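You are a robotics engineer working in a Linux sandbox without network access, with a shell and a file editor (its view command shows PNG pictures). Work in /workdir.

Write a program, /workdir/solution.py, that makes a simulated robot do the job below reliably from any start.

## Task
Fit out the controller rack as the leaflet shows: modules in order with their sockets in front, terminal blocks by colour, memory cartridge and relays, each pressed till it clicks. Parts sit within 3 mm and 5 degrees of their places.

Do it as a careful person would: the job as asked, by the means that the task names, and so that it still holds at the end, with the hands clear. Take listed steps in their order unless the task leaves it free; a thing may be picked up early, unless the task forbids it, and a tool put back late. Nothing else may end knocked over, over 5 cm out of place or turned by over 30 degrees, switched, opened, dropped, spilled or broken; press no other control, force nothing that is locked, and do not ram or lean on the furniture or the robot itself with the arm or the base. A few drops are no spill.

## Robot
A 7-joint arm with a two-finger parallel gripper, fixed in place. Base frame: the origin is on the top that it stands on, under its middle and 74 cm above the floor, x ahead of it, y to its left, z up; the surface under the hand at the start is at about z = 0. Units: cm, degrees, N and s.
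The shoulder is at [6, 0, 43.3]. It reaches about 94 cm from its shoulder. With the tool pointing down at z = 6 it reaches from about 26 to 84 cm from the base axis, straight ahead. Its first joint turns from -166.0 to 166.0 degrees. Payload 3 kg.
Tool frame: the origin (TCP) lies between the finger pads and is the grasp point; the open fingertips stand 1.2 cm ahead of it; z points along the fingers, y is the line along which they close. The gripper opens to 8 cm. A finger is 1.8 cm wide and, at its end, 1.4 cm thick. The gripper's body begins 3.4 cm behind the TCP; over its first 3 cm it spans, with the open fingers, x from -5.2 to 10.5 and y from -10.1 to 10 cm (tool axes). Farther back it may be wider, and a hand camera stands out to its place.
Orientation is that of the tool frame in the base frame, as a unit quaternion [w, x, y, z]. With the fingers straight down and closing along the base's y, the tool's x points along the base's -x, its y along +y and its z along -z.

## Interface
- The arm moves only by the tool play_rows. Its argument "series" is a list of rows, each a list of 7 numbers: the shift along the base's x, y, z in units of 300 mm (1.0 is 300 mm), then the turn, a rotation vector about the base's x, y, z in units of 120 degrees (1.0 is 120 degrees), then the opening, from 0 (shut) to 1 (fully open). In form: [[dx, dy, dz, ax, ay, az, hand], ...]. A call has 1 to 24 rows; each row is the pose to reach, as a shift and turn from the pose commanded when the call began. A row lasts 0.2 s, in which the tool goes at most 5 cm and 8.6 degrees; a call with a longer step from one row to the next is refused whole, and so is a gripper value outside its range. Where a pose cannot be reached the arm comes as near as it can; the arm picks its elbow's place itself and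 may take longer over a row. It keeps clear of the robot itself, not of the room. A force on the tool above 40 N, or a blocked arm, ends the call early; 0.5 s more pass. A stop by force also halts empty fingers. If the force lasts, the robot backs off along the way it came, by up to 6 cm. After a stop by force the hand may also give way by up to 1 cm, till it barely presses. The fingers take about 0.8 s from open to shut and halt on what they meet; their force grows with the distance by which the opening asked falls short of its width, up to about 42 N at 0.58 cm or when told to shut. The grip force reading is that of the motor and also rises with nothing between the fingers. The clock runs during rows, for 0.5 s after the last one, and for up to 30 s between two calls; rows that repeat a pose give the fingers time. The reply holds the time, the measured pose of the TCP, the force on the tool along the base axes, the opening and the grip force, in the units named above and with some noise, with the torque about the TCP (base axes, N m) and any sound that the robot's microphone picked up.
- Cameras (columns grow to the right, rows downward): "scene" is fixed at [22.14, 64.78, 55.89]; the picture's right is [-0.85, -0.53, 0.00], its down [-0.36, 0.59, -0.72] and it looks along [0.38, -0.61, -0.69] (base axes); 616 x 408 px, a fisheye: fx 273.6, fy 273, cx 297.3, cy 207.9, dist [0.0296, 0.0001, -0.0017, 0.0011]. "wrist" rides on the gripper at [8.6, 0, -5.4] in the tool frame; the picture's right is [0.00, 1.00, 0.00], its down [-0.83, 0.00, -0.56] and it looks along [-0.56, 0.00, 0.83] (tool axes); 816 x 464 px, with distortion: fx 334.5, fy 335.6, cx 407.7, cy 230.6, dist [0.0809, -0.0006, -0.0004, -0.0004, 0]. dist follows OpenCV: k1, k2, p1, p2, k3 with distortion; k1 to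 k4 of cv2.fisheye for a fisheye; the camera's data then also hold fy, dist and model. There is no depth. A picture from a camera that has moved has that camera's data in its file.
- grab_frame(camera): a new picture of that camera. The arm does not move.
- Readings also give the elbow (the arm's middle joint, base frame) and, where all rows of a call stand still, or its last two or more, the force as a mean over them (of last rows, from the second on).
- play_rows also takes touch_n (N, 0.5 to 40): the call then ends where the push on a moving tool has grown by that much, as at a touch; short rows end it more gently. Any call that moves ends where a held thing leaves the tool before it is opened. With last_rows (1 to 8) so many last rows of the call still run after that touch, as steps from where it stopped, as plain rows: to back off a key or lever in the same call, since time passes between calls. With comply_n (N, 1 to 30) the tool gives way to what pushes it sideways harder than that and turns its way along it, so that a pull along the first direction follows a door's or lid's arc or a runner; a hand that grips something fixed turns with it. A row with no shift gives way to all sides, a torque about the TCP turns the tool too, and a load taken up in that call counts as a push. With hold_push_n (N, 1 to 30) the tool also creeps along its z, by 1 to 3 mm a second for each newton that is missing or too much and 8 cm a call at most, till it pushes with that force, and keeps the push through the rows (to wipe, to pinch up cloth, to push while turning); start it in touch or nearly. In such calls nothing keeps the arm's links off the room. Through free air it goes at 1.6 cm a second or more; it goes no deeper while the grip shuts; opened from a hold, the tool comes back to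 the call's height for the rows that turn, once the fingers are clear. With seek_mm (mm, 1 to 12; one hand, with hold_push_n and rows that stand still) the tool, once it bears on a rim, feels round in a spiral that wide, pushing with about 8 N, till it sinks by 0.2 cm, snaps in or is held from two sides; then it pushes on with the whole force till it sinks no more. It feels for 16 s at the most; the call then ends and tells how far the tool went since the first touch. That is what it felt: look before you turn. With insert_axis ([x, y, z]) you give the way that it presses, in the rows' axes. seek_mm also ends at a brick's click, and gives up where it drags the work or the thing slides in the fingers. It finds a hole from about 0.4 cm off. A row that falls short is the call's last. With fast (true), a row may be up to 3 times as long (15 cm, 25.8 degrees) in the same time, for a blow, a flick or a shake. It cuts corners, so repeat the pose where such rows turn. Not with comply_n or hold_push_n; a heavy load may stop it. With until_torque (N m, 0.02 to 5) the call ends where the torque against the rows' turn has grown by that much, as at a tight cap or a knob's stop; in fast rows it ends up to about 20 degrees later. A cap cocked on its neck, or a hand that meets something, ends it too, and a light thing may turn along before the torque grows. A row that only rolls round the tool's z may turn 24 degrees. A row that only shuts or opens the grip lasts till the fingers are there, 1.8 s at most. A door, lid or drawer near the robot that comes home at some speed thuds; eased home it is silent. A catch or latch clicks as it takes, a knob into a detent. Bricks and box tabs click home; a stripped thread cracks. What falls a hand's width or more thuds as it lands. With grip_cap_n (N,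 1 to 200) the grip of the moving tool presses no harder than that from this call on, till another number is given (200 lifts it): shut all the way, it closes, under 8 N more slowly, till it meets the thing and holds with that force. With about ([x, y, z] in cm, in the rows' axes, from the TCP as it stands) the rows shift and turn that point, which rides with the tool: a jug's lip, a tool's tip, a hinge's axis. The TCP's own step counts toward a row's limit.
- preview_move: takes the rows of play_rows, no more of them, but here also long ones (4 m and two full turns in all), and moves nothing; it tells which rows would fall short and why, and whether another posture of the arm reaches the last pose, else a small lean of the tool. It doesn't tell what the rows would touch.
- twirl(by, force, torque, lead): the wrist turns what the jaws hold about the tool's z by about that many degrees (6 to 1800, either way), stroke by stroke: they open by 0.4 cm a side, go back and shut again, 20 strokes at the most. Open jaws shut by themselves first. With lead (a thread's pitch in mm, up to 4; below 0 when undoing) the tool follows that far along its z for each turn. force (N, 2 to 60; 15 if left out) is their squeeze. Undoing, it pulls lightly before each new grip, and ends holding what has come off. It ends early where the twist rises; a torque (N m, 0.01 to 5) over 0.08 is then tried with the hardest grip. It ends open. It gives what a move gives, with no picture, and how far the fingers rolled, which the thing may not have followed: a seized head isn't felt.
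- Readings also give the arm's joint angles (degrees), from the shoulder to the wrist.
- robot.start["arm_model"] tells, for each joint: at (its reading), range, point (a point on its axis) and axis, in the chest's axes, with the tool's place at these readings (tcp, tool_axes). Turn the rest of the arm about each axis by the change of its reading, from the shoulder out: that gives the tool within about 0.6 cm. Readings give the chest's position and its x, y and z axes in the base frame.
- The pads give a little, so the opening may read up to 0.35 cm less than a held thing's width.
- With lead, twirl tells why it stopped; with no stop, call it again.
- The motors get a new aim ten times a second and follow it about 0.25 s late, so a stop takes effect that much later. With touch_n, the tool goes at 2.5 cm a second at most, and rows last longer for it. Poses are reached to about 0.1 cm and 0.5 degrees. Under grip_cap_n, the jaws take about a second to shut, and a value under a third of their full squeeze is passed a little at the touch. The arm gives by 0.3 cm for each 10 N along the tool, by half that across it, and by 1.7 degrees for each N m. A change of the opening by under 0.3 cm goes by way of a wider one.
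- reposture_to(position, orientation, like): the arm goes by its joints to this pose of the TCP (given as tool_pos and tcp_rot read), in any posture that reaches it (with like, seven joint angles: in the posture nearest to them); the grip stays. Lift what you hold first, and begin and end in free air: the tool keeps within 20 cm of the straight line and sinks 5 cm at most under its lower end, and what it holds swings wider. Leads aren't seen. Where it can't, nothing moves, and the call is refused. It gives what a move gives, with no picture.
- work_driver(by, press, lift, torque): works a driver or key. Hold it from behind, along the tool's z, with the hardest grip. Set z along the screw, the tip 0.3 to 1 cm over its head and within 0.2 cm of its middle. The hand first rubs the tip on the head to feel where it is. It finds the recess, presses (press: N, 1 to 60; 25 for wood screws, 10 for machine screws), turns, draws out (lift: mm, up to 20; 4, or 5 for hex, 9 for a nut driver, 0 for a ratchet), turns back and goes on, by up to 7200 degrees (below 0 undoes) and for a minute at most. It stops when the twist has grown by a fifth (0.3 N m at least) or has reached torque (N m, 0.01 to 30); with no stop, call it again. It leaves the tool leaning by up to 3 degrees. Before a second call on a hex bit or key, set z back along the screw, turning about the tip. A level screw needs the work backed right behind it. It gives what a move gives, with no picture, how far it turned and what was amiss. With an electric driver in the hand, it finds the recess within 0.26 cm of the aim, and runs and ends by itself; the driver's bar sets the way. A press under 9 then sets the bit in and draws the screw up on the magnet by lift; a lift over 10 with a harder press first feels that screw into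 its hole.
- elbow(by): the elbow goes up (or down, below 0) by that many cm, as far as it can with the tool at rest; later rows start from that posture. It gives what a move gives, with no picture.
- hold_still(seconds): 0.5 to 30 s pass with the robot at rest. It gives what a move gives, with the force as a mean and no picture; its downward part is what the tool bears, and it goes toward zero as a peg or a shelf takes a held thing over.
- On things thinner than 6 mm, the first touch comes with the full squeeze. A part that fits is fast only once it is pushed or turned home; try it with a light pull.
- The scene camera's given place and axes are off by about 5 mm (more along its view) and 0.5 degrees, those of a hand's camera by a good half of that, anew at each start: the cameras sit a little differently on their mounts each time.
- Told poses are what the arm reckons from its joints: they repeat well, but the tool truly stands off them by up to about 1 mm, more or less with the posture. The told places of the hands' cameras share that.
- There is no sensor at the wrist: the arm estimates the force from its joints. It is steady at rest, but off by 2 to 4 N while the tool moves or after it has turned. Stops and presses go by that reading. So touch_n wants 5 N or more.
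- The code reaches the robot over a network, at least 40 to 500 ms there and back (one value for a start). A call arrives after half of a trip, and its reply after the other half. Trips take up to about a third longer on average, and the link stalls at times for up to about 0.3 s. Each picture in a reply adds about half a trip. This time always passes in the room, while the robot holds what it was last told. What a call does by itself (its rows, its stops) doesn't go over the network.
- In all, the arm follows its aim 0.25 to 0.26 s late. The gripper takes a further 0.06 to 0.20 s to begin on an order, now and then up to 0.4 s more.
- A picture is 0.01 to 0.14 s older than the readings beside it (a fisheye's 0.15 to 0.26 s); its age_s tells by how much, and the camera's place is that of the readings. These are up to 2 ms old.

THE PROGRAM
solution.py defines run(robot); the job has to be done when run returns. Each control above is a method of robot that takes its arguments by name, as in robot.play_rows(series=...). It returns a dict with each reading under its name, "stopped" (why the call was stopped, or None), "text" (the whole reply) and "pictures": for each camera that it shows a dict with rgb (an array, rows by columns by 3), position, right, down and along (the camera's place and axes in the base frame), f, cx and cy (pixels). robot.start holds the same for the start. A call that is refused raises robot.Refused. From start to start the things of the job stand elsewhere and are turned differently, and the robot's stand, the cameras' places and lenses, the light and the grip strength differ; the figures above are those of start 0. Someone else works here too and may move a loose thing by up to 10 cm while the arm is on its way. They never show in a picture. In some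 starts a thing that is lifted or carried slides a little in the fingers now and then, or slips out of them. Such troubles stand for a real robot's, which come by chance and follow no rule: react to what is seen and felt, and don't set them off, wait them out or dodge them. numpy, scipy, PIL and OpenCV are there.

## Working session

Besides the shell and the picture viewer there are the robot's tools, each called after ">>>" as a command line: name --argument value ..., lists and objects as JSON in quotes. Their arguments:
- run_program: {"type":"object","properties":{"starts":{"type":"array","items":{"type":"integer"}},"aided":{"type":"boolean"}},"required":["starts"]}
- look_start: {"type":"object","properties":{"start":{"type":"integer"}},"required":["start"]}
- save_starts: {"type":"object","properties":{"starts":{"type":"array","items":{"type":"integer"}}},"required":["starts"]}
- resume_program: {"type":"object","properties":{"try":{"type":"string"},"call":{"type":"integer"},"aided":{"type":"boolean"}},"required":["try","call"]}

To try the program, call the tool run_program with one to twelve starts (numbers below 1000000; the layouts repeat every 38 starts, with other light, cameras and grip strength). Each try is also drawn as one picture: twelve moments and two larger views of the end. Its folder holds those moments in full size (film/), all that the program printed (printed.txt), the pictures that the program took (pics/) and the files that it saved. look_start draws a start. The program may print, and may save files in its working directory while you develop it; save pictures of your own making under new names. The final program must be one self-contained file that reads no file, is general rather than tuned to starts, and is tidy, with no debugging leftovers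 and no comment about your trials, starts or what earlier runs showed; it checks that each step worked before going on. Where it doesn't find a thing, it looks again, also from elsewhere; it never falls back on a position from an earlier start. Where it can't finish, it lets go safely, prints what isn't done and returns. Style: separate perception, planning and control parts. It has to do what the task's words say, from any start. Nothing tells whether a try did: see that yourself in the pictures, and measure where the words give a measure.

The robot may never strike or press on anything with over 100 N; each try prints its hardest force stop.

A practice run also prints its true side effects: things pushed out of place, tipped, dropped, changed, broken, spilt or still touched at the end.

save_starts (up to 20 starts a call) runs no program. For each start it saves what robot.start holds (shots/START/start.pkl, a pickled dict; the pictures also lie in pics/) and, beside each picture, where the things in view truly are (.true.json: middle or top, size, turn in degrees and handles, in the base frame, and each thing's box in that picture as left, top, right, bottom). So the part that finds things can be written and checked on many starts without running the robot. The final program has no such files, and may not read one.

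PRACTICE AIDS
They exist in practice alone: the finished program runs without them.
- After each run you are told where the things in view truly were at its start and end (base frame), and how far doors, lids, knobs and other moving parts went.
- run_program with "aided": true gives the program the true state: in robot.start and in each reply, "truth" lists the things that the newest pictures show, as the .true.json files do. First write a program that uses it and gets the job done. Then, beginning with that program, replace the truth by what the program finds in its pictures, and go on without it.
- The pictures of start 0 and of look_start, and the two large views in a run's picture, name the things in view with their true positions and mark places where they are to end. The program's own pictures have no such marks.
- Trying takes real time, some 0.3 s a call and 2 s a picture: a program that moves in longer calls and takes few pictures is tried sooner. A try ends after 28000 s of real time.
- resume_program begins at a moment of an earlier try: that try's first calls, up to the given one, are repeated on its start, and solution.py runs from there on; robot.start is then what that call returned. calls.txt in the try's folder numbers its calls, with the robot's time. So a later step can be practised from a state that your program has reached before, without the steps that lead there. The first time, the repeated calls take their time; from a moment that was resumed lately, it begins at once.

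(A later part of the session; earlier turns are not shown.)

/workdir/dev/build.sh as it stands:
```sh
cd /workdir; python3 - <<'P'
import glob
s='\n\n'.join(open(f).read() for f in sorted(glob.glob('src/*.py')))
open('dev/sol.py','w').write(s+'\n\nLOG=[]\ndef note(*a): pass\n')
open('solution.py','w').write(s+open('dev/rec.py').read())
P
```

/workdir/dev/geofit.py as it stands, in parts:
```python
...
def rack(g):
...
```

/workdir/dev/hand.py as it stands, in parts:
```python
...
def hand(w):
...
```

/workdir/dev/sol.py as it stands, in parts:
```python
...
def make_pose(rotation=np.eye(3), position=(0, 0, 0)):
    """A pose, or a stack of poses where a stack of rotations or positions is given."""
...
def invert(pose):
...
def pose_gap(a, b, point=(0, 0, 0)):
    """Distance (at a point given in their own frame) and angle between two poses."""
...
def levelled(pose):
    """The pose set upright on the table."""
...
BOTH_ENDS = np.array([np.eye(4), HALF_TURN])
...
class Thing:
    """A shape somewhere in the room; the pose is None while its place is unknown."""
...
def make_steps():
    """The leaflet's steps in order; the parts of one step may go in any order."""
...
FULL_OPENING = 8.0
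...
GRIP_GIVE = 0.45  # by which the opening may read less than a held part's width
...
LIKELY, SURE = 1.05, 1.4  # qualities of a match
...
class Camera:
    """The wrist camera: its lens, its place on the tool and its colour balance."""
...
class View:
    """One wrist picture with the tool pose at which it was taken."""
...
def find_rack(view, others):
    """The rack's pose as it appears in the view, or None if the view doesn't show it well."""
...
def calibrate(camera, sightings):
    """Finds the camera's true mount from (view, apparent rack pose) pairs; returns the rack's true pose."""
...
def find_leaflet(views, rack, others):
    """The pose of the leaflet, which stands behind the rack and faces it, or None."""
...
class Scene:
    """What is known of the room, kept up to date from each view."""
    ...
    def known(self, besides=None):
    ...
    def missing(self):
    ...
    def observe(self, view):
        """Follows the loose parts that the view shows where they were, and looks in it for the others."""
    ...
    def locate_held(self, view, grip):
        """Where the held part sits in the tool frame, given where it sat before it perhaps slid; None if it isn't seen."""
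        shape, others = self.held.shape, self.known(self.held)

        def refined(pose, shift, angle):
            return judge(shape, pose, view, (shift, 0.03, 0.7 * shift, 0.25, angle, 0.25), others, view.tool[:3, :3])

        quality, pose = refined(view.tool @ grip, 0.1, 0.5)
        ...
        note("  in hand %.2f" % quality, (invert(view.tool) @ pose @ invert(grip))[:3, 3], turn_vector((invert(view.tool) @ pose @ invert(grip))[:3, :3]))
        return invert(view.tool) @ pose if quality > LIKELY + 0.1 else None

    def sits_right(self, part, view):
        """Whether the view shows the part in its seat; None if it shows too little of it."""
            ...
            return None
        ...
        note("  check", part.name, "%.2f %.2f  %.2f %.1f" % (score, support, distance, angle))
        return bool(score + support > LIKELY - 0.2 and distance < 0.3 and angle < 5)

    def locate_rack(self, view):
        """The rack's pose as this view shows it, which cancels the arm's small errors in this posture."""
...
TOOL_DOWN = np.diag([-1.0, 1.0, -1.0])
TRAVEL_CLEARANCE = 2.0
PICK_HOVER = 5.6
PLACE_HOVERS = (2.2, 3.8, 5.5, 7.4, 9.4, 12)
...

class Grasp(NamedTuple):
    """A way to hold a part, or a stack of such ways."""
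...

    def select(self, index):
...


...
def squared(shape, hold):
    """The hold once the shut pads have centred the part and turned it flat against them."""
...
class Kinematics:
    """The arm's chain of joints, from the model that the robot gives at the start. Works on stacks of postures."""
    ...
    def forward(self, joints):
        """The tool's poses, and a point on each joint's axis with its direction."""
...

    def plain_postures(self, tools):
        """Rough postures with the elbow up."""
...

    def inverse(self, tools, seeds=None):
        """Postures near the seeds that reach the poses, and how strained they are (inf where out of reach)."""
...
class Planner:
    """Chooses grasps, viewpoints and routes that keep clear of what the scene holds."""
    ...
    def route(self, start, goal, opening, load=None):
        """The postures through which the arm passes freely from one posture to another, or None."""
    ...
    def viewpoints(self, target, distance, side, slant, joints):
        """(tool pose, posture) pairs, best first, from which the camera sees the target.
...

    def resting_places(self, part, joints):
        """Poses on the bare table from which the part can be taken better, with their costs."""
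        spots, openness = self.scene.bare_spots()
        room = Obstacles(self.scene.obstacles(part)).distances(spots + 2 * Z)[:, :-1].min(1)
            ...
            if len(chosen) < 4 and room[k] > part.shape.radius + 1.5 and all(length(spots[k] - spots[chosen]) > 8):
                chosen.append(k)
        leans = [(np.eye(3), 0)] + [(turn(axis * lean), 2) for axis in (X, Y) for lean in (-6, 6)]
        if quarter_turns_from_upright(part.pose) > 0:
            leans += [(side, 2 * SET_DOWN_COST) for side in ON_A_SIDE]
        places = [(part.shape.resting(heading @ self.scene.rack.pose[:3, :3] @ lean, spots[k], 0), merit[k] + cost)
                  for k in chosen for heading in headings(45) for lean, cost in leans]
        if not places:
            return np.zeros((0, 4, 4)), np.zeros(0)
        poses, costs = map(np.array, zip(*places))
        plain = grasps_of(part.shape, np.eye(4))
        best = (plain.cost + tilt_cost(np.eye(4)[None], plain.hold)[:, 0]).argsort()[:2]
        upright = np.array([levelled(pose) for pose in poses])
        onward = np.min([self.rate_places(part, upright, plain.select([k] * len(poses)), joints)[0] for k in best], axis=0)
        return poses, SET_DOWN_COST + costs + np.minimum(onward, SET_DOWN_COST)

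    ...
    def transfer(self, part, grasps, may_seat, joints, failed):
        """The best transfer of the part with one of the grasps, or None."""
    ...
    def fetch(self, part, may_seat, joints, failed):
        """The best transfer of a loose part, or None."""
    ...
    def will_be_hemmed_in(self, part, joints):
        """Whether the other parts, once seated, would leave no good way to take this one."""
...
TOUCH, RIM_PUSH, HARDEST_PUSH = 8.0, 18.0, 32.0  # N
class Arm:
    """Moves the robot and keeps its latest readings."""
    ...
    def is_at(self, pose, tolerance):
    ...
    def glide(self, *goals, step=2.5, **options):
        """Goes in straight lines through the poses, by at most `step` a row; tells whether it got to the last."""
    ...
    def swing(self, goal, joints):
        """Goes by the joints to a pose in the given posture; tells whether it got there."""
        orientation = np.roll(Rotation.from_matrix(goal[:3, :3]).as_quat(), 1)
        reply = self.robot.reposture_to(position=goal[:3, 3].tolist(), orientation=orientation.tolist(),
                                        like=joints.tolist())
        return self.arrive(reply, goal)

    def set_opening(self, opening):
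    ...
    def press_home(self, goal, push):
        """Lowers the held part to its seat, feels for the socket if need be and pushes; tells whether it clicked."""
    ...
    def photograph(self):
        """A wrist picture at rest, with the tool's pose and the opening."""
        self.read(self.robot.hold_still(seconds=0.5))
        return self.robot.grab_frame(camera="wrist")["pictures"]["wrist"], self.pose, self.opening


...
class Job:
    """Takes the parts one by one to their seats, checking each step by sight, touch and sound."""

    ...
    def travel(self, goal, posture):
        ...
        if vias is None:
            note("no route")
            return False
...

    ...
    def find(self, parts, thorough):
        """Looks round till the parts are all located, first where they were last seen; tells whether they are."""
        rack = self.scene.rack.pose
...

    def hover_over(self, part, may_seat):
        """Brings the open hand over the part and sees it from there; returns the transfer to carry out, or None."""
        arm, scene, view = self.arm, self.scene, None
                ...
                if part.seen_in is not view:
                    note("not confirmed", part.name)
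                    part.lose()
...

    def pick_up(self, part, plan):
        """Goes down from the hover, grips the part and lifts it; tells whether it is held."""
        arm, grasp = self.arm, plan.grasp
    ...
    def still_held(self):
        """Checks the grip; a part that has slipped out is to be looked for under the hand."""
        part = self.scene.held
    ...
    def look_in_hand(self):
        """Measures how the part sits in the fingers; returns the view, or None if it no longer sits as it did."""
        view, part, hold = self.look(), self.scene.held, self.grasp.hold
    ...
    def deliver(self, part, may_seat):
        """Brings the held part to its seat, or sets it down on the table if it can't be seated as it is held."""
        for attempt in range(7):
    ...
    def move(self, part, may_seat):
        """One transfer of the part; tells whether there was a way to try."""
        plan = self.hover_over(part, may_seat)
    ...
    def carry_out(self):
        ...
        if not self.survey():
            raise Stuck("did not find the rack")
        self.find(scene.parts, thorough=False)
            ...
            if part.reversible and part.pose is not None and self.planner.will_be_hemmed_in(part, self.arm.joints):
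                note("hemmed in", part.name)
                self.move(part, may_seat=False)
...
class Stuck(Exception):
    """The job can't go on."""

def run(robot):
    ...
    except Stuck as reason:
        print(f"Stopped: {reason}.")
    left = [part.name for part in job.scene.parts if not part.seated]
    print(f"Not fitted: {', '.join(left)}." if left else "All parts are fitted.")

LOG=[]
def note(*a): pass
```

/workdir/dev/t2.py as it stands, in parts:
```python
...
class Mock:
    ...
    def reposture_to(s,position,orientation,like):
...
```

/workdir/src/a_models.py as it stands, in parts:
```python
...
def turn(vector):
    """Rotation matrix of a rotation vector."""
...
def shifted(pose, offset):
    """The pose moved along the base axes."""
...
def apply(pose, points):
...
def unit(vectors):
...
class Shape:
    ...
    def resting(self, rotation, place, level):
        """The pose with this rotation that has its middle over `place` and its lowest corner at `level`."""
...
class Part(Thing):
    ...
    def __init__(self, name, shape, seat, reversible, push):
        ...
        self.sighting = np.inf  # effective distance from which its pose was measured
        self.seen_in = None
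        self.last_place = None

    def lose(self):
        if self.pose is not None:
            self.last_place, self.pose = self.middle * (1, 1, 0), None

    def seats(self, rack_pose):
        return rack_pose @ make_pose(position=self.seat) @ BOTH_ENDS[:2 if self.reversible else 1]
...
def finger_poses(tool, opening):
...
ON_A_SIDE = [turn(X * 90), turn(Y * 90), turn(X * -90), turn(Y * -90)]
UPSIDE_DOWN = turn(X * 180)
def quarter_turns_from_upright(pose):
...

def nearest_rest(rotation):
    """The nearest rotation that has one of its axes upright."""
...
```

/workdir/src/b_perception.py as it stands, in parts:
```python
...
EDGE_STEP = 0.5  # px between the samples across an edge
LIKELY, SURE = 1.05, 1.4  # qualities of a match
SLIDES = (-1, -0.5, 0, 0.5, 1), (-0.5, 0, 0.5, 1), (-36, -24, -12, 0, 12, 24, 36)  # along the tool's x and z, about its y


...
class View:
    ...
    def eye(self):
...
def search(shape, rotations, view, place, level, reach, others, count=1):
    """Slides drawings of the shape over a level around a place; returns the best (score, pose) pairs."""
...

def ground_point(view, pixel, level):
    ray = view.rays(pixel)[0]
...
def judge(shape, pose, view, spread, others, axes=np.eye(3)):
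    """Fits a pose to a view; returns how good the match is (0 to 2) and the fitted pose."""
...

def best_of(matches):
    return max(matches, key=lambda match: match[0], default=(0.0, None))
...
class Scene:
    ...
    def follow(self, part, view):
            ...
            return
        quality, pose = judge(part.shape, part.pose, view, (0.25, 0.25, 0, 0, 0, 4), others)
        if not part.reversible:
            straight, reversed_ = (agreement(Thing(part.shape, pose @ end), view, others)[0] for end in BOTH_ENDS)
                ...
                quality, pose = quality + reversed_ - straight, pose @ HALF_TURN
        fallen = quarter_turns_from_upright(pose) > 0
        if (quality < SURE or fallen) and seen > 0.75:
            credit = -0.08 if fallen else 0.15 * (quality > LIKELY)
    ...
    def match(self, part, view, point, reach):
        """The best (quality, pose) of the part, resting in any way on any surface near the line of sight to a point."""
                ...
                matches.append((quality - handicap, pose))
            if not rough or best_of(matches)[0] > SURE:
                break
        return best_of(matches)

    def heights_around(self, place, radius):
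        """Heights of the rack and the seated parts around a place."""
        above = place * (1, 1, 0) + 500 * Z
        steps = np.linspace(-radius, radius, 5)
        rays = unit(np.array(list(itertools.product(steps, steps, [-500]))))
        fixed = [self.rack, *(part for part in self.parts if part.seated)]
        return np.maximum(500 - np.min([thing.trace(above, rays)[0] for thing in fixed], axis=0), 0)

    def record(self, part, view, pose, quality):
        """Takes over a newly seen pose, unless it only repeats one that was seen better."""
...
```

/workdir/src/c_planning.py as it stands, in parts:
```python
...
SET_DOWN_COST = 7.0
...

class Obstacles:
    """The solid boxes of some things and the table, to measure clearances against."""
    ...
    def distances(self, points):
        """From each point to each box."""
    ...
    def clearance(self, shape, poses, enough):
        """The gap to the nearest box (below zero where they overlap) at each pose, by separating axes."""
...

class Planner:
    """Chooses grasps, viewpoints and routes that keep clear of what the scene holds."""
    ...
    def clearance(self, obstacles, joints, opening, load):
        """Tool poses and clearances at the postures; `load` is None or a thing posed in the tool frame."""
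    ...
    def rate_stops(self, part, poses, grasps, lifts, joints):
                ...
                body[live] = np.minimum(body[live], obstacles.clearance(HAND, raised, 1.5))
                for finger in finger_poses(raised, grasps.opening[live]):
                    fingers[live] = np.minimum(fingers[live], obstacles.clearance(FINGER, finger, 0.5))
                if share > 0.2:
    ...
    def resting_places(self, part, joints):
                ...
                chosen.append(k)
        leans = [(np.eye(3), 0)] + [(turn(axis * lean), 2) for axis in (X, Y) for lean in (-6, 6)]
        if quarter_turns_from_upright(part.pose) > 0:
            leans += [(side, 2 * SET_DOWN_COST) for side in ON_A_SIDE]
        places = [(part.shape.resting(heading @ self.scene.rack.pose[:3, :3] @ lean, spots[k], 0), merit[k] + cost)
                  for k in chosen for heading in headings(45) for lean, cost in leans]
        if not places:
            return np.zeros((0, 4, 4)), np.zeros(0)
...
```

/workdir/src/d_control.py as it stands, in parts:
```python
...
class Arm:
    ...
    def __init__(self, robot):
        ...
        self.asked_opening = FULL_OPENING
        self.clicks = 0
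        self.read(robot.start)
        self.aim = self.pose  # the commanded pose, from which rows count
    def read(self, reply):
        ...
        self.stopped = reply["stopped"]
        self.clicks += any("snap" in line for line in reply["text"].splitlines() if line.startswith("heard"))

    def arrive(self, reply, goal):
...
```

```bash
cd /workdir/runs; for d in 009* 010* 011*; do grep -n -B3 -A4 "SLIP" $d/debug.txt | grep -v "look \|rack " | cut -c1-170 | sed "s/^/$d /" | cut -c5-; done | head -90
```

```text
start0 370-   up [0.04 0.01 0.  ]
start0 371-deliver relay K1 9.5 False [ 6.06 49.64  6.34] [ 90.  48.  -0. 103.  -0.  64.  -0.]
start0 373:SLIPPED relay K1 [ 6.07 49.66  6.34] 0.0
start0 374-   [421 reposture_to: stopped: the held thing left the tool; the commanded pose is now the measured one]
start0 375-swing short [ 4.09 48.2  21.35] [ 6.07 49.66  6.34] [ 90.33  12.23   0.79 140.19  21.86  29.15  71.81] [ 88.6  48.5   1.4 103.   -1.5  64.4   0.8]
start0 377-record relay K1 1.25 71 [10.71 49.46  1.4 ] [69. 70. 70.]
start0 35-deliver processor module 12.6 False [ 6.05 53.1   7.97] [ 93.  43.  -1. 109. -11.  50. -15.]
start0 36-   [42 reposture_to: stopped: the held thing left the tool; reset]
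start0 38:SLIPPED processor module [ 6.06 53.12  7.95] 0.0
start0 40-record processor module 1.69 28 [ 8.82 54.28  3.1 ] [ -0.  -0. 130.]
start0 41-plan processor module 1.0 True [-0.04 -0.01  5.2 ] [0. 1. 0.] [ 0.14  0.   -0.99] 6.8100000000000005 [ 83.  34.   4. 130.  17.  11. -60.]
start1 161-deliver memory cartridge 11.4 False [ 1.01 50.7   4.82] [ 95.  42.   0. 123.   2.  23.   4.]
start1 162-   [213 reposture_to: stopped: the held thing left the tool; reset]
start1 164:SLIPPED memory cartridge [ 1.02 50.7   4.85] 0.0
start1 168-record memory cartridge 1.19 108 [32.19 61.38  1.1 ] [-66.  71.  66.]
start14 103-deliver blue terminal block 1.2 True [22.4  53.54 11.57] [ 72.  34.   2. 127.   8.  11. -25.]
start14 104-   [135 reposture_to: stopped: the held thing left the tool; reset]
start14 105-swing short [23.87 58.32 15.57] [ 7.85 74.86  8.38] [ 71.63  33.62   1.31 118.7    5.03  19.96 -22.03] [87.8 61.8  1.2 76.8 -4.9 33.5 14.6]
start14 106:SLIPPED blue terminal block [ 7.85 74.86  8.38] 0.0
start14 108-record blue terminal block 1.47 28 [ 6.99 75.02  1.26] [-0. -0. 77.]
start14 109-plan blue terminal block 1.6 True [-0.04  0.    2.4 ] [0. 1. 0.] [ 0.14  0.   -0.99] 2.5 [90. 61. -0. 79. -3. 32. 15.]
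start27 179-deliver input module 0.2 True [24.07 53.59 13.96] [ 71.  32.  -0. 122.  -0.  26. -19.]
start27 180-   [174 reposture_to: stopped: the held thing left the tool; reset]
start27 182:SLIPPED input module [24.08 53.59 13.97] 0.0
start27 185-record input module 1.53 45 [ 8.97 43.35  1.6 ] [-97.  46.  97.]
start27 186-plan input module 9.2 True [-1.07 -0.01  5.05] [0. 1. 0.] [ 0.57  0.   -0.82] 6.8100000000000005 [102.  57.  -1.  93. -23.  82. -15.]
start4 66-plan safety module 0.4 True [-0.04 -0.01  5.2 ] [ 0. -1.  0.] [ 0.14  0.   -0.99] 6.8100000000000005 [-28.  39.  -0. 113.  -5.  35. -20.]
start4 67-   grip 5.78 5.81 [0.04 0.03 0.  ] [0.1 1.6 4.4]
start4 68-   [86 play_rows: row 5: the held thing left the tool; reset]
start4 69:SLIPPED safety module [ 56.16 -28.24  10.77] 0.0
start4 71-record safety module 1.54 27 [ 56.07 -27.71   3.1 ] [  0.  -0. 171.]
start4 72-plan safety module 0.6 True [ 0.   -0.01  5.8 ] [ 0. -1.  0.] [ 0.  0. -1.] 6.8100000000000005 [-29.  36.   0. 120.   0.  24. -20.]
start9 141-  in hand 1.74 [-0.04  0.02  0.03] [ 0.02 -0.44  0.01]
start9 143-   [189 play_rows: row 11: the held thing left the tool; reset]
start9 144:SLIPPED relay K1 [47.47 13.5  13.6 ] 0.0
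start9 147-record relay K1 1.69 34 [47.57 13.52  4.06] [ 0.  0. 43.]
start9 148-plan relay K1 2.4 True [-0.08  0.    3.69] [ 0. -1.  0.] [ 0.28  0.   -0.96] 3.8 [   4.   28.    3.  153.  -30.  -17. -187.]
start9 --
start9 162-plan relay K2 8.1 True [ 0.   -0.85  3.99] [1. 0. 0.] [ 0.    0.28 -0.96] 2.64 [  1.  42.   1. 110.  17.  40.  35.]
start9 163-   grip 2.13 2.20 [ 0.02 -0.    0.  ] [1.2 0.7 0.6]
start9 164:SLIPPED relay K2 [63.24  4.48  9.41] 0.0
start9 165-   [222 reposture_to: stopped: the held thing left the tool; reset]
start9 166-swing short [61.81  5.89 21.63] [63.3   4.52  9.45] [  3.86  23.72   0.47 119.26  11.34  44.64  40.69] [  2.2  42.1   0.2 109.4  18.6  40.5  34.2]
start9 168-record relay K2 1.50 28 [62.01  9.38  1.1 ] [-93.  50.  93.]
```

```bash
cd /workdir; python3 - <<'P'
import re
def sub(f,a,b,n=1):
    s=open(f).read(); assert s.count(a)>=1,(f,a); open(f,'w').write(s.replace(a,b,n))
A,B,C,D,E=['src/'+n for n in ('a_models.py','b_perception.py','c_planning.py','d_control.py','e_job.py')]
s=open(C).read()
i,j=s.index('class Obstacles:'),s.index('class Planner:')
obst=s[i:j]; open(C,'w').write(s[:i]+s[j:])
open(A,'a').write('\n\n'+obst.rstrip()+'\n')
sub(A,"""        self.seen_in = None
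        self.last_place = None

    def lose(self):
        if self.pose is not None:
            self.last_place, self.pose = self.middle * (1, 1, 0), None
""","""        self.seen_in = None
        self.last_place = None
        self.disturbed = False  # it has left the place where it stood, and may lie in any way

    def lose(self):
        if self.pose is not None:
            self.last_place, self.pose, self.disturbed = self.middle * (1, 1, 0), None, True
""")
sub(A,"""def nearest_rest(rotation):""","""def leans(pose):
    return abs(pose[2, :3]).max() < 0.999


def nearest_rest(rotation):""")
sub(C,"""                for finger in finger_poses(raised, grasps.opening[live]):
""","""                for finger in finger_poses(raised, grasps.opening[live]) + finger_poses(raised, grasps.width[live]):
""")
sub(C,"""        leans = [(np.eye(3), 0)] + [(turn(axis * lean), 2) for axis in (X, Y) for lean in (-6, 6)]
        if quarter_turns_from_upright(part.pose) > 0:
            leans += [(side, 2 * SET_DOWN_COST) for side in ON_A_SIDE]
        places = [(part.shape.resting(heading @ self.scene.rack.pose[:3, :3] @ lean, spots[k], 0), merit[k] + cost)
                  for k in chosen for heading in headings(45) for lean, cost in leans]
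""","""        stances = [(np.eye(3), 0)] + [(turn(axis * lean), 2) for axis in (X, Y) for lean in (-6, 6)]
        if quarter_turns_from_upright(part.pose) > 0:
            stances += [(side, 2 * SET_DOWN_COST) for side in ON_A_SIDE]
        if quarter_turns_from_upright(part.pose) > 1:
            stances.append((UPSIDE_DOWN, 4 * SET_DOWN_COST))
        places = [(part.shape.resting(heading @ self.scene.rack.pose[:3, :3] @ stance, spots[k], 0), merit[k] + cost)
                  for k in chosen for heading in headings(45) for stance, cost in stances]
""")
sub(B,"""def best_of(matches):""",'''def judge_leaning(shape, pose, view, others):
    """The same for a thing that leans: it lies just as far from the camera as makes it bear on something."""
    obstacles, offsets = Obstacles(others), np.arange(-6, 6, 0.1)
    for shift, angle in ((0.3, 10), (0.2, 6), (0.1, 3)):
        poses = shifted(pose, offsets[:, None] * unit(apply(pose, shape.middle) - view.eye))
        pose = poses[(abs(obstacles.clearance(shape, poses, 1)) + 0.04 * abs(offsets)).argmin()]
        quality, pose = judge(shape, pose, view, np.repeat((shift, angle), 3), others)
    return quality, pose


def best_of(matches):''')
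sub(B,"""        quality, pose = judge(part.shape, part.pose, view, (0.25, 0.25, 0, 0, 0, 4), others)
        if not part.reversible:""","""        if leans(part.pose):
            quality, pose = judge_leaning(part.shape, part.pose, view, others)
            quality -= LEANING_HANDICAP
        else:
            quality, pose = judge(part.shape, part.pose, view, (0.25, 0.25, 0, 0, 0, 4), others)
        if not part.reversible:""")
sub(B,"""        fallen = quarter_turns_from_upright(pose) > 0
        if (quality < SURE or fallen) and seen > 0.75:""","""        fallen = quarter_turns_from_upright(pose) > 0
        if (quality < SURE or fallen or leans(pose)) and (seen > 0.75 or part.disturbed):""")
sub(B,"""            if not rough or best_of(matches)[0] > SURE:
                break
        return best_of(matches)
""","""            if not rough or best_of(matches)[0] > SURE:
                break
        quality, pose = best_of(matches)
        if part.disturbed and matches and quality < SURE + 0.15:
            middle = apply(pose, shape.middle)
            if Obstacles(others).distances(middle)[:-1].min() < shape.radius + 0.5:
                level = apply(pose, shape.corners)[:, 2].min()
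                rough = search(shape, all_attitudes(part.reversible), view, middle, level, shape.radius, others, count=10)
                rough += sorted(matches, key=lambda match: -match[0])[:3]
                leaning = best_of(judge_leaning(shape, guess, view, others) for _, guess in rough)
                return best_of([(quality, pose), (leaning[0] - handicap - LEANING_HANDICAP, leaning[1])])
        return quality, pose
""")
sub(B,"""def ground_point(view, pixel, level):""",'''def all_attitudes(reversible):
    """Rotations about 22 degrees apart."""
    tilts = [turn(X * tilt) @ spin for tilt in np.arange(0, 181, 22.5)
             for spin in headings(22.5 / max(np.sin(np.radians(tilt)), 0.01), 180 if reversible else 360)]
    return [heading @ tilt for heading in headings(22.5) for tilt in tilts]


def ground_point(view, pixel, level):''')
sub(B,"""LIKELY, SURE = 1.05, 1.4  # qualities of a match
""","""LIKELY, SURE = 1.05, 1.4  # qualities of a match
LEANING_HANDICAP = 0.1
""")
sub(D,"""        self.clicks = 0
""","""        self.clicks = self.pops = 0  # sounds of parts going home and coming loose
""")
sub(D,"""        self.clicks += any("snap" in line for line in reply["text"].splitlines() if line.startswith("heard"))
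""","""        heard = "".join(line for line in reply["text"].splitlines() if line.startswith("heard"))
        self.clicks += "snap" in heard
        self.pops += "pop" in heard
""")
P
grep -h -o "heard: [^]|]*" runs/01[01]*/debug.txt | sort | uniq -c; grep -n -B12 -A6 "pop" runs/011_start27/debug.txt | cut -c1-200
```

```text
      7 heard: pop
    131 heard: snap
     38 heard: snap 
186-plan input module 9.2 True [-1.07 -0.01  5.05] [0. 1. 0.] [ 0.57  0.   -0.82] 6.8100000000000005 [102.  57.  -1.  93. -23.  82. -15.]
187-look 188 [ 4.83 48.39  5.85]
188-plan input module 8.8 True [-1.07 -0.01  5.05] [0. 1. 0.] [ 0.57  0.   -0.82] 6.8100000000000005 [102.  57.  -1.  93. -23.  82. -15.]
189-   grip 5.77 5.81 [-0.01 -0.02 -0.02] [-2.8 -1.2  2.6]
190-deliver input module 5.9 True [24.07 54.61 13.84] [  75.   49.   -1.   88.   -9.   78. -191.]
191-look 195 [24.11 54.6  13.85]
192-  in hand 1.88 [-0.05 -0.02  0.1 ] [ 0.23 -0.21 -0.23]
193-record yellow terminal block 1.49 41 [11.73 27.13  1.26] [-0.  0. 64.]
194-  rack 0.86 [ 0.12 -0.03  0.03]
195-   [196 play_rows: row 14: touch]
196-   [197 play_rows: row 5: touch]
197-   down [0.04 0.05 1.3 ] [-0.3  1.6  0.7] 0
198:   [198 play_rows: heard: pop]
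199-deliver input module 5.4 True [24.09 54.7  13.89] [  75.   49.   -1.   88.   -9.   78. -191.]
200-look 201 [24.09 54.71 13.9 ]
201-  slid? 0.20 0.26 2.92 27.89
202-  in hand 0.35 [-0.    0.01  0.  ] [ 0.04  0.01 -0.02]
203-  rack 0.15 [ 0.09 -0.    0.02]
204-   [202 play_rows: row 14: touch]
```

```bash
cd /workdir/runs; for d in 011*; do [ $d = 011_start27 ] || awk '/^deliver/{n=$2" "$3} /in hand/{print $3, n, FILENAME}' $d/debug.txt; done | sort -n | head -14; for d in 011*; do [ $d = 011_start27 ] || awk '/^deliver/{n=$2" "$3} /  rack/{print $2, n, FILENAME}' $d/debug.txt; done | sort -n | head -5; grep -h "   down" 011*/debug.txt | tr -d '[]' | awk '{print $NF}' | sort | uniq -c; grep -h "   push\|   seek" 011*/debug.txt | tr -d '[]' | awk '{print $1,$NF}' | sort | uniq -c; grep -h check 011*/debug.txt | awk '{s=$(NF-3)+$(NF-2); if (s<1.0 || $(NF-1)>0.22 || $NF>3.5) print}'
```

```text
1.23 blue terminal 011_start36/debug.txt
1.24 red terminal 011_start36/debug.txt
1.35 blue terminal 011_start8/debug.txt
1.37 blue terminal 011_start16/debug.txt
1.37 red terminal 011_start4/debug.txt
1.38 blue terminal 011_start0/debug.txt
1.38 blue terminal 011_start35/debug.txt
1.39 blue terminal 011_start19/debug.txt
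1.40 green terminal 011_start36/debug.txt
1.41 blue terminal 011_start9/debug.txt
1.43 blue terminal 011_start16/debug.txt
1.43 blue terminal 011_start16/debug.txt
1.43 memory cartridge 011_start16/debug.txt
1.44 blue terminal 011_start4/debug.txt
0.22 processor module 011_start8/debug.txt
0.28 red terminal 011_start8/debug.txt
0.52 relay K2 011_start8/debug.txt
0.55 memory cartridge 011_start8/debug.txt
0.56 relay K1 011_start8/debug.txt
    130 0
      9 1
      8 push 0
    119 push 1
      2 seek 0
      6 seek 1
  check yellow terminal block 0.20 0.77  0.12 0.4
  check blue terminal block 0.13 0.80  0.05 0.4
  check yellow terminal block 0.19 0.77  0.11 0.3
  check yellow terminal block 0.24 0.69  0.17 0.4
  check yellow terminal block 0.17 0.59  0.13 0.2
  check blue terminal block -0.16 0.91  0.05 0.1
  check green terminal block -0.04 0.90  0.05 0.2
  check yellow terminal block -0.01 0.89  0.04 0.3
  check blue terminal block 0.16 0.78  0.08 0.4
  check yellow terminal block 0.18 0.77  0.09 0.4
  check safety module 0.65 0.93  0.30 0.4
  check blue terminal block 0.04 0.78  0.12 0.3
  check green terminal block 0.22 0.76  0.20 0.3
  check yellow terminal block 0.01 0.72  0.07 0.4
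  check relay K2 0.79 0.89  0.27 0.9
  check processor module 0.25 0.53  0.11 0.4
  check input module 0.16 0.69  0.11 0.8
  check output module 0.14 0.67  0.09 0.5
  check safety module 0.17 0.56  0.06 0.2
  check red terminal block 0.14 0.76  0.01 0.4
  check blue terminal block 0.02 0.65  0.12 0.3
  check yellow terminal block 0.16 0.79  0.11 0.2
  check memory cartridge 0.10 0.33  0.09 0.2
  check relay K1 0.21 0.70  0.25 0.8
  check relay K2 0.17 0.61  0.05 0.5
  check input module 0.41 0.62  0.29 1.2
  check output module 0.33 0.57  0.23 0.5
  check safety module 0.38 0.52  0.24 1.6
  check blue terminal block 0.05 0.49  0.23 0.4
  check green terminal block 0.09 0.55  0.24 0.4
  check yellow terminal block 0.19 0.43  0.20 0.6
  check memory cartridge 0.70 0.77  0.44 0.6
  check relay K1 0.52 0.45  0.26 0.8
  check relay K2 0.24 0.34  0.13 0.8
  check yellow terminal block 0.21 0.65  0.12 0.4
```

```bash
cd /workdir; cat > src/e_job.py <<'P'
# ======================================================================================
# The job
# ======================================================================================

# Views of the rack from all sides: the place looked at (rack frame), the distance, the camera's side and its slant.
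SURVEY = (((0, 7, 0), 46, Y, 3), ((9, 1, 0), 30, Y + X / 2, 12), ((0, 0, 0), 24, X, 22), ((-8, 2, 0), 29, -Y, 18),
          ((0, 0, 0), 20, -Y - X / 2, 28))
MOST_FITS = 3  # for each part


class Stuck(Exception):
    """The job can't go on."""


class Job:
    """Takes the parts one by one to their seats, checking each step by sight, touch and sound."""

    def __init__(self, robot):
        self.robot, self.arm = robot, Arm(robot)
        self.steps = make_steps()
        self.camera = Camera(robot.start["pictures"]["wrist"], self.arm.pose, self.arm.opening)
        self.first_view = View(self.camera, robot.start["pictures"]["wrist"], self.arm.pose, self.arm.opening)
        self.scene = Scene(self.camera, [part for step in self.steps for part in step])
        self.kinematics = Kinematics(robot.start)
        self.planner = Planner(self.kinematics, self.scene)
        self.grasp = None  # of the held part
        self.hold_seen = False  # whether the last picture showed how it sits in the fingers
        self.failed = []  # tool poses that did not work out for the part at hand

    # ---------------------------------------------------------------- getting about

    def come_round(self):
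        """Brings an arm whose elbow lies out to the side into a plain posture, round the stand's mast if need be."""
        arm, tool_at = self.arm, self.kinematics.tool_at
        ready = np.array([arm.joints[0], *READY_POSTURE])
        if abs(arm.joints[2]) > 30 and not arm.swing(tool_at(ready), ready):
            arm.glide(*map(tool_at, unhooking(arm.joints)))
            for posture in over_the_top(arm.joints):
                arm.swing(tool_at(posture), posture)

    def travel(self, goal, posture):
        """Takes a free route to the pose; tells whether the arm got there with what it held."""
        arm, held, tool_at = self.arm, self.scene.held, self.kinematics.tool_at
        load = Thing(held.shape, invert(self.grasp.hold)) if held else None
        vias = self.planner.route(arm.joints, posture, arm.opening, load)
        if vias is None:
            note("no route")
            return False
        for pose, joints in [(tool_at(via), via) for via in vias] + [(goal, posture)]:
            there = arm.swing(pose, joints)
            if there is None:
                note("refused", arm.pose[:3, 3], pose[:3, 3], joints.round())
                between = np.linspace(arm.joints, joints, 2 + int(abs(joints - arm.joints).max() / 20))[1:-1]
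                there = all(arm.glide(step) for step in [*map(tool_at, between), pose])
            if not there or (held and not self.still_held()):
                note("swing short", pose[:3, 3], arm.pose[:3, 3])
                return False
        return True

    # ---------------------------------------------------------------- looking

    def look(self):
        view = View(self.camera, *self.arm.photograph())
        note("look", len(LOG), self.arm.pose[:3, 3])
        return view

    def look_at(self, target, distance, side, slant):
        """A view of the target with the empty hand wide open, or None if no viewpoint can be reached."""
        for tool, posture in self.planner.viewpoints(target, distance, side, slant, self.arm.joints):
            if self.travel(tool, posture):
                self.arm.set_opening(FULL_OPENING)
                return self.look()
        return None

    def survey(self):
        """Finds the rack and the leaflet, calibrates the camera and takes stock of the parts in sight."""
        scene, views, sightings = self.scene, [], []

        def add(view):
            pose = find_rack(view, scene.known(scene.rack)) if view else None
            views.extend([view] if view else [])
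            if pose is not None:
                sightings.append((view, pose))
                scene.rack.pose = levelled(pose)

        add(self.first_view)
        for azimuth, reach in itertools.product((35, 70, 0, -35, -70), (52, 42)):
            if not sightings:
                outward = turn(Z * azimuth) @ X
                add(self.look_at(reach * outward, 52, -outward, 12))
        if not sightings:
            raise Stuck("did not find the rack")
        for count, (place, distance, side, slant) in enumerate(2 * SURVEY):
            if count < len(SURVEY) or len(sightings) < 4:
                rack = scene.rack.pose @ BOTH_ENDS[count // len(SURVEY)]
                add(self.look_at(apply(rack, place), distance, rack[:3, :3] @ side, slant))
                if scene.leaflet.pose is None:
                    scene.leaflet.pose = find_leaflet(views, scene.rack, scene.known())
        scene.rack.pose = calibrate(self.camera, sightings)
        scene.leaflet.pose = find_leaflet(views, scene.rack, scene.known(scene.leaflet))
        note("rack", len(sightings), scene.rack.pose[:3, 3], "leaflet", None if scene.leaflet.pose is None else scene.leaflet.pose[:3, 3])
        for view in views:
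            scene.observe(view)

    def find(self, parts, thorough):
        """Looks round till the parts are all located, first where they were last seen; tells whether they are."""
        rack = self.scene.rack.pose
        looks = [(part.last_place, distance, side, 18) for part in parts if part.last_place is not None
                 for distance, side in ((30, -Y), (38, Y))]
        looks += [(apply(rack, (x, y, 0)), 36, side, 18) for x, y, side in ((-20, 4, -Y), (20, 4, -Y), (22, -6, -X))]
        if thorough:
            looks += [(apply(rack, (x, 0, 2)), 19, side, 25) for x, side in ((5, X), (-5, -Y), (-3, Y), (-10, -X))]
            looks += [(apply(rack, (x, y, 0)), 30, side, 18)
                      for y, side in ((-14, -Y), (12, Y), (-34, Y)) for x in (-36, -12, 12, 36)]
        for target, distance, side, slant in looks:
            if any(part.pose is None for part in parts):
                view = self.look_at(target, distance, rack[:3, :3] @ side, slant)
                if view:
                    self.scene.observe(view)
        return all(part.pose is not None for part in parts)

    def look_in_hand(self):
        """Measures how the part sits in the fingers; returns the view, or None if it no longer sits as it did."""
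        view, part, hold = self.look(), self.scene.held, self.grasp.hold
        if not self.still_held():
            return None
        grip = self.scene.locate_held(view, invert(hold))
        self.hold_seen = grip is not None
        if self.hold_seen:
            self.grasp = self.grasp._replace(hold=invert(grip))
        part.pose = view.tool @ invert(self.grasp.hold)
        self.scene.observe(view)
        distance, angle = pose_gap(hold, self.grasp.hold)
        return view if distance < 0.3 and angle < 3 else None

    def inspect(self):
        """Looks the fitted parts over, and counts those that don't sit right as loose again."""
        scene, verdicts = self.scene, {part: [] for part in self.scene.parts if part.seated}
        for side in (X / 2 - Y, -X - Y, X + Y):
            if all(True in verdict for verdict in verdicts.values()):
                break
            view = self.look_at(scene.rack.middle + 4 * Z, 26, scene.rack.pose[:3, :3] @ side, 20)
            for part, verdict in verdicts.items():
                verdict.append(scene.sits_right(part, view) if view else None)
        for part, verdict in verdicts.items():
            if False in verdict and True not in verdict:
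                note("NOT IN SEAT", part.name)
                part.seated = False
                part.lose()

    # ---------------------------------------------------------------- taking a part

    def hover_over(self, part, may_seat):
        """Brings the open hand over the part and sees it from there; returns the transfer to carry out, or None."""
        arm, scene, view = self.arm, self.scene, None
        sides = iter((-Y, X, Y, -X))
        for _ in range(10):
            strays = [other for other in scene.missing() if other.last_place is not None]
            if strays or part.pose is None:
                self.find(strays, thorough=False)
                if not self.find([part], thorough=True):
                    return None
                for other in scene.missing():
                    other.last_place = None
                view = None
            plan = self.planner.fetch(part, may_seat, arm.joints, self.failed)
            if plan is None:
                note("no plan", part.name)
                side = next(sides, None)
                if side is None:
                    return None
                closer, view = self.look_at(part.middle, 17, scene.rack.pose[:3, :3] @ side, 20), None
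                if closer:
                    scene.observe(closer)
                continue
            note("plan", part.name, "%.1f" % plan.cost, plan.seats, plan.grasp.hold[:3, 3], plan.grasp.hold[:3, 1], plan.grasp.hold[:3, 2], "%.1f" % plan.grasp.opening, plan.pick.posture.round())
            distance, angle = pose_gap(arm.pose, plan.pick.hover)
            near = view is not None and distance < 2.5 and angle < 18
            if near or plan.grasp.opening < arm.asked_opening:
                arm.set_opening(plan.grasp.opening)
            if near:
                return plan
            view = None
            if self.travel(plan.pick.hover, plan.pick.posture):
                arm.set_opening(plan.grasp.opening)
                view = self.look()
                scene.observe(view)
                if part.seen_in is not view:
                    note("not confirmed", part.name)
                    part.lose()
                    self.failed.append(plan.pick.contact)
            else:
                self.failed.append(plan.pick.contact)
        return None

    def pick_up(self, part, plan):
        """Goes down from the hover, grips the part and lifts it; tells whether it is held."""
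        arm, grasp = self.arm, plan.grasp
        if arm.glide(plan.pick.hover, plan.pick.contact, step=0.45, touch_n=TOUCH):
            arm.set_opening(0)
            note("   grip", arm.opening, "%.2f" % grasp.width, arm.pose[:3, 3] - plan.pick.contact[:3, 3], arm.force)
            if grasp.width - GRIP_GIVE < arm.opening < grasp.opening - 0.2:
                hold = grasp.hold @ invert(plan.pick.contact) @ arm.pose
                self.grasp = grasp._replace(hold=squared(part.shape, hold) if arm.opening < grasp.width + 0.3 else hold)
                self.scene.held = part
                part.lose()
            else:
                arm.set_opening(grasp.opening)
        if not self.scene.held:
            note("MISSED", part.name, arm.pose[:3, 3] - plan.pick.contact[:3, 3])
            self.failed.append(plan.pick.contact)
            part.sighting, part.disturbed = np.inf, True
        arm.glide(plan.pick.hover, step=1.2)
        return self.still_held()

    def still_held(self):
        """Checks the grip; a part that has slipped out is to be looked for under the hand."""
        part = self.scene.held
        if part and self.arm.opening < self.grasp.width - GRIP_GIVE:
            note("SLIPPED", part.name, self.arm.pose[:3, 3], self.arm.opening)
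            part.pose, self.scene.held = self.arm.pose, None
            part.lose()
        return self.scene.held is not None

    # ---------------------------------------------------------------- placing a part

    def deliver(self, part, may_seat):
        """Brings the held part to its seat, or sets it down on the table if it can't be seated as it is held."""
        self.hold_seen = True
        for attempt in range(7):
            part.pose = self.arm.pose @ invert(self.grasp.hold)
            may_seat = may_seat and self.hold_seen and attempt < 3
            plan = self.planner.transfer(part, self.grasp.select(np.newaxis), may_seat, self.arm.joints, self.failed)
            if plan is None:
                break
            note("deliver", part.name, "%.1f" % plan.cost, plan.seats, plan.place.hover[:3, 3], plan.place.posture.round())
            if self.travel(plan.place.hover, plan.place.posture):
                (self.insert if plan.seats else self.set_down)(part, plan)
            elif self.still_held():
                self.failed.append(plan.place.contact)
            if not self.still_held():
                return
        self.let_go()

    def insert(self, part, plan):
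        arm, scene = self.arm, self.scene
        view = self.look_in_hand()
        if view is None or not self.hold_seen:
            return
        goal = scene.locate_rack(view) @ invert(scene.rack.pose) @ plan.target @ self.grasp.hold
        hover = shifted(goal, (arm.aim[2, 3] - goal[2, 3]) * Z)
        if arm.glide(hover, shifted(goal, 1.3 * Z), step=0.5, touch_n=TOUCH) and self.still_held():
            part.seated = arm.press_home(goal, part.push)
        if part.seated:
            self.release(part, plan.target)
        arm.glide(shifted(arm.aim, (hover[2, 3] + 1 - arm.aim[2, 3]) * Z), step=1.5)

    def set_down(self, part, plan):
        arm = self.arm
        if self.look_in_hand() is None:
            return
        if not self.hold_seen:
            self.lower_and_open(part)
            return
        goal = plan.target @ self.grasp.hold
        arm.glide(shifted(goal, (arm.aim[2, 3] - goal[2, 3]) * Z), goal, step=0.25, touch_n=TOUCH)
        note("   set", arm.pose[:3, 3] - goal[:3, 3], arm.force)
        if self.still_held() and arm.is_at(goal, 0.5):
            middle = apply(plan.target, part.shape.middle)
            self.release(part, part.shape.resting(nearest_rest(plan.target[:3, :3]), middle, 0))
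        arm.glide(shifted(arm.aim, PICK_HOVER * Z), step=1.5)

    def let_go(self):
        """Puts down whatever is held just as it is held, on bare table if that can be reached."""
        part = self.scene.held
        if part:
            part.pose = self.arm.pose @ invert(self.grasp.hold)
            for tool, posture in self.planner.over_bare_table(part, self.arm.pose, self.arm.joints):
                if not self.still_held() or self.travel(tool, posture):
                    break
        if self.still_held():
            self.lower_and_open(part)

    def lower_and_open(self, part):
        note("LET GO", part.name)
        arm, above = self.arm, self.arm.aim
        arm.glide(shifted(above, (1.4 - above[2, 3]) * Z), step=0.25, touch_n=TOUCH)
        self.release(part, arm.pose)
        part.lose()
        arm.glide(shifted(above, 3 * Z), step=1.5)

    def release(self, part, pose):
        self.arm.set_opening(self.grasp.opening)
        part.pose, part.sighting, self.scene.held = pose, np.inf, None

    # ---------------------------------------------------------------- the leaflet's steps

    def move(self, part, may_seat):
        """One transfer of the part; tells whether there was a way to try."""
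        plan = self.hover_over(part, may_seat)
        if plan and self.pick_up(part, plan):
            self.deliver(part, plan.seats)
        return plan is not None

    def fit(self, part):
        """Moves the part till it is seated; if something is heard to come loose meanwhile, looks the rack over."""
        self.failed, pops = [], self.arm.pops
        for _ in range(5):
            if not self.move(part, may_seat=True) or part.seated or self.arm.pops > pops:
                break
        if self.arm.pops > pops:
            self.inspect()

    def due(self):
        """The parts still to go in of the first step that isn't complete."""
        left = ([part for part in step if not part.seated] for step in self.steps)
        return next(filter(None, left), [])

    def carry_out(self):
        scene = self.scene
        self.come_round()
        self.survey()
        self.find(scene.parts, thorough=False)
        for part in scene.parts:
            if part.reversible and part.pose is not None and self.planner.will_be_hemmed_in(part, self.arm.joints):
                note("hemmed in", part.name)
                self.move(part, may_seat=False)
        fits = dict.fromkeys(scene.parts, 0)
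        while self.due():
            part = min(self.due(), key=fits.get)
            if fits[part] == MOST_FITS:
                raise Stuck(f"could not fit the {part.name}")
            fits[part] += 1
            self.fit(part)
        self.inspect()


def run(robot):
    job = Job(robot)
    try:
        job.carry_out()
    except (Stuck, robot.Refused) as reason:
        job.let_go()
        print(f"Stopped: {reason}.")
    left = [part.name for part in job.scene.parts if not part.seated]
    print(f"Not fitted: {', '.join(left)}." if left else "All parts are fitted.")
P
python3 - <<'P'
def sub(f,a,b,n=1):
    s=open(f).read(); assert s.count(a)>=1,(f,a); open(f,'w').write(s.replace(a,b,n))
A,B,C,D,E=['/workdir/src/'+n for n in ('a_models.py','b_perception.py','c_planning.py','d_control.py','e_job.py')]
sub(D,'''        """Goes by the joints to a pose in the given posture; tells whether it got there."""
        orientation = np.roll(Rotation.from_matrix(goal[:3, :3]).as_quat(), 1)
        reply = self.robot.reposture_to(position=goal[:3, 3].tolist(), orientation=orientation.tolist(),
                                        like=joints.tolist())
''','''        """Goes by the joints to a pose in the given posture; tells whether it got there, or None if refused."""
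        orientation = np.roll(Rotation.from_matrix(goal[:3, :3]).as_quat(), 1)
        try:
            reply = self.robot.reposture_to(position=goal[:3, 3].tolist(), orientation=orientation.tolist(),
                                            like=joints.tolist())
        except self.robot.Refused:
            return None
''')
sub(C,'''    def plain_postures(self, tools):''','''    def tool_at(self, posture):
        return self.forward(posture[None])[0][0]

    def plain_postures(self, tools):''')
sub(C,'''class Grasp(NamedTuple):''','''def unhooking(joints):
    """Postures that straighten the elbow by degrees, which takes the forearm off the mast."""
    return joints - np.outer((15, 30, 45, 60), np.eye(7)[3])


def over_the_top(joints):
    """Postures that lead from behind the mast, with the arm upright over its shoulder, to the ready posture."""
    onward = ((-55, 0, 50, 0, 40, 0), (-35, 0, 100, 0, 55, 0), READY_POSTURE)
    return np.array([(*joints[:3], 45, *joints[4:])] + [(joints[0], *rest) for rest in onward])


class Grasp(NamedTuple):''')
sub(C,'''TRAVEL_CLEARANCE = 2.0
''','''READY_POSTURE = (0, 0, 125, 0, 55, 0)  # joints 2 to 7: the elbow up, the tool down and high over the table
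TRAVEL_CLEARANCE = 2.0
''')
sub(C,'''    def resting_places(self, part, joints):
        """Poses on the bare table from which the part can be taken better, with their costs."""
        spots, openness''','''    def free_spots(self, part):
        """A few places on the bare table with room for the part, best first, each with its cost."""
        spots, openness''')
sub(C,'''                chosen.append(k)
        stances''','''                chosen.append(k)
        return list(zip(spots[chosen], merit[chosen]))

    def over_bare_table(self, part, tool, joints):
        """(tool pose, posture) pairs over the free spots, with the tool turned as it is."""
        for spot, _ in self.free_spots(part):
            pose = make_pose(tool[:3, :3], spot + 14 * Z)
            postures, strain = self.kinematics.inverse(pose[None], joints)
            if np.isfinite(strain[0]):
                yield pose, postures[0]

    def resting_places(self, part, joints):
        """Poses on the bare table from which the part can be taken better, with their costs."""
        stances''')
sub(C,'''@ stance, spots[k], 0), merit[k] + cost)
                  for k in chosen for heading in headings(45) for stance, cost in stances]''','''@ stance, spot, 0), merit + cost)
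                  for spot, merit in self.free_spots(part) for heading in headings(45) for stance, cost in stances]''')
sub(B,"return invert(view.tool) @ pose if quality > LIKELY + 0.1 else None","return invert(view.tool) @ pose if quality > LIKELY - 0.1 else None")
sub(B,"score + support > LIKELY - 0.2 and distance < 0.3","score + support > 0.6 and distance < 0.35")
P
cat > dev/drop.py <<'P'


# ---- development only: lets parts fall on purpose
_recorded_run = run


def run(robot):
    rng = np.random.default_rng(int(np.asarray(robot.start["pictures"]["wrist"]["rgb"]).sum()) + SEED)
    plain_swing = Arm.swing
    count = [0]
    def swing(self, goal, joints):
        if self.asked_opening == 0 and self.opening > 0.5 and count[0] < MOST_DROPS and rng.random() < DROP_CHANCE:
            count[0] += 1
            K = Kinematics(robot.start)
            mid = self.joints + min(1, rng.uniform(0.5, 1.15)) * (joints - self.joints)
            plain_swing(self, K.tool_at(mid), mid)
            note("DROP at", self.pose[:3, 3])
            self.set_opening(min(8, self.opening + 1.0))
            self.glide(shifted(self.aim, 4 * Z))
            self.set_opening(0)
            return False
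        return plain_swing(self, goal, joints)
    Arm.swing = swing
    _recorded_run(robot)
P
cat > dev/build_drop.sh <<'P'
cd /workdir; sh dev/build.sh; sed -i 's/len(log) > 650/len(log) > 900/' solution.py; cat dev/drop.py >> solution.py; echo "SEED, MOST_DROPS, DROP_CHANCE = ${1:-0}, ${2:-8}, ${3:-0.25}" >> solution.py
P
sh dev/build.sh; python3 -m pyflakes solution.py 2>/dev/null | head; python3 -c "
import sys;sys.path.insert(0,'dev')
import sol;print(len(sol.all_attitudes(True)),len(sol.all_attitudes(False)))"; cat dev/t7.py | head -50
```

```text
736 1376
# offline planning on the true layouts
from u import *
import sol
from sol import *
from layouts import truth
import time
racks,leaf=pickle.load(open('dev/fixed.pkl','rb'))
def setup(s):
    class R: start=pickle.load(open(f'shots/{s}/start.pkl','rb'))
    j=Job(R); sc=j.scene; sc.rack.pose=racks[s]
    T=truth(s)
    for p in sc.parts:
        for t in T:
            if p.name.startswith(t['name']): p.pose=make_pose(turn(Z*t['yaw']),(*t['centre'][:2],0)); T.remove(t); break
    if s in leaf: sc.leaflet.pose=leaf[s]
    else:
        for t in T:
            if t['name']=='leaflet': sc.leaflet.pose=make_pose(turn(Z*t['yaw']),(*t['centre'][:2],0))@make_pose(LEAFLET_LEAN,(0,-9.65,.15))
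        if sc.leaflet.pose is None: sc.leaflet.pose=sc.rack.pose@make_pose(LEAFLET_LEAN,(0,20,.15))
    sc.bare[:]=True
    return j
if __name__=='__main__':
  for s in map(int,sys.argv[1:]):
    j=setup(s); sc=j.scene; q=j.kinematics.inverse(make_pose(TOOL_DOWN,sc.rack.pose[:3,3]+20*Z)[None])[0][0]; o=[];t0=time.time()
    for p in sc.parts:
        if p.pose is None: o.append('?'); p.pose=p.seats(sc.rack.pose)[0]; p.seated=True; continue
        txt=p.name[:3]
        for k in range(3):
            t=j.planner.fetch(p,True,q,[])
            if t is None: txt+=':NONE'; break
            r1=j.planner.route(q,t.pick.posture,t.grasp.opening)
            p.pose=None
            r2=j.planner.route(t.pick.posture,t.place.posture,t.grasp.width,Thing(p.shape,invert(t.grasp.hold)))
            p.pose=t.target;q=t.place.posture
            if t.cost>4.5 or r1 is None or r2 is None: txt+=':%s%.0f%s/t%.0f%s'%('' if t.seats else 'S',t.cost,'xyz'[abs(t.grasp.hold[:3,1]).argmax()],angle_between(t.pick.contact[:3,2],-Z),'' if r1 is not None and r2 is not None else ' NOROUTE%d%d'%(r1 is None,r2 is None))
            if t.seats: break
        p.pose=p.seats(sc.rack.pose)[0]; p.seated=True
        if ':' in txt: o.append(txt)
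    print(s,'%.0fs'%(time.time()-t0),' '.join(o),flush=True)
```

```bash
cd /workdir; export OMP_NUM_THREADS=1 OPENBLAS_NUM_THREADS=1; (python3 dev/t7.py $(seq 0 18) > /tmp/p1.txt 2>&1 &) ; python3 dev/t7.py $(seq 19 37) > /tmp/p2.txt 2>&1; sleep 15; cat /tmp/p1.txt /tmp/p2.txt | grep -v "s $"; sh dev/build_drop.sh 0 7 0.25
```

```text
0 8s pro:S16y/t24 rel:S9x/t8 rel:6y/t0
1 6s out:5y/t8 gre:6y/t31 ? mem:S14x/t8 rel:S10x/t16
3 5s mem:S9x/t8 rel:S9x/t0
4 6s yel:5y/t31 mem:S13x/t8 rel:9x/t16
5 7s pow:5x/t24 ? yel:S15x/t40 mem:S10x/t16 rel:S9x/t8
6 5s rel:7y/t8 rel:9x/t16
8 5s saf:S10x/t24 mem:S9x/t0 rel:8y/t8
9 5s mem:7y/t16 rel:S9x/t0 rel:9x/t16
10 5s gre:S9x/t8 rel:S9x/t0
11 4s mem:S10x/t16 rel:5y/t8 rel:7y/t0
12 3s yel:6y/t31 rel:9x/t16
13 5s pro:5y/t31 saf:S9x/t0 mem:S10x/t8
14 7s pro:S16x/t31 saf:5y/t24 yel:S12x/t24 mem:S13x/t24 rel:S9x/t8
15 3s mem:S9x/t0 rel:8y/t40
16 6s pro:S9x/t0 saf:S9x/t8 gre:6y/t16 mem:S11x/t0 rel:S9x/t8
17 3s mem:S10x/t0
18 6s yel:S20y/t55 rel:S10x/t16 rel:7y/t0
19 6s inp:5y/t8 yel:S14y/t48 mem:S10x/t24
20 5s yel:6y/t31 mem:S9x/t0
21 5s mem:S9x/t0
23 4s yel:5y/t31
24 5s mem:S12x/t16
25 6s mem:S15x/t8 rel:S9x/t0 rel:9x/t16
26 5s pro:5y/t24 mem:S9x/t8 rel:5y/t16
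27 5s mem:S11x/t16 rel:8y/t0 rel:8x/t16
28 4s saf:5y/t8 rel:9x/t16
29 4s rel:7y/t8
31 5s rel:S9x/t0 rel:9x/t16
32 4s pro:6y/t31 blu:5y/t24 rel:6y/t16
34 4s rel:S9x/t8
35 5s gre:S10x/t16 rel:6y/t8 rel:9x/t16
36 5s pro:9y/t40 rel:7y/t40
```

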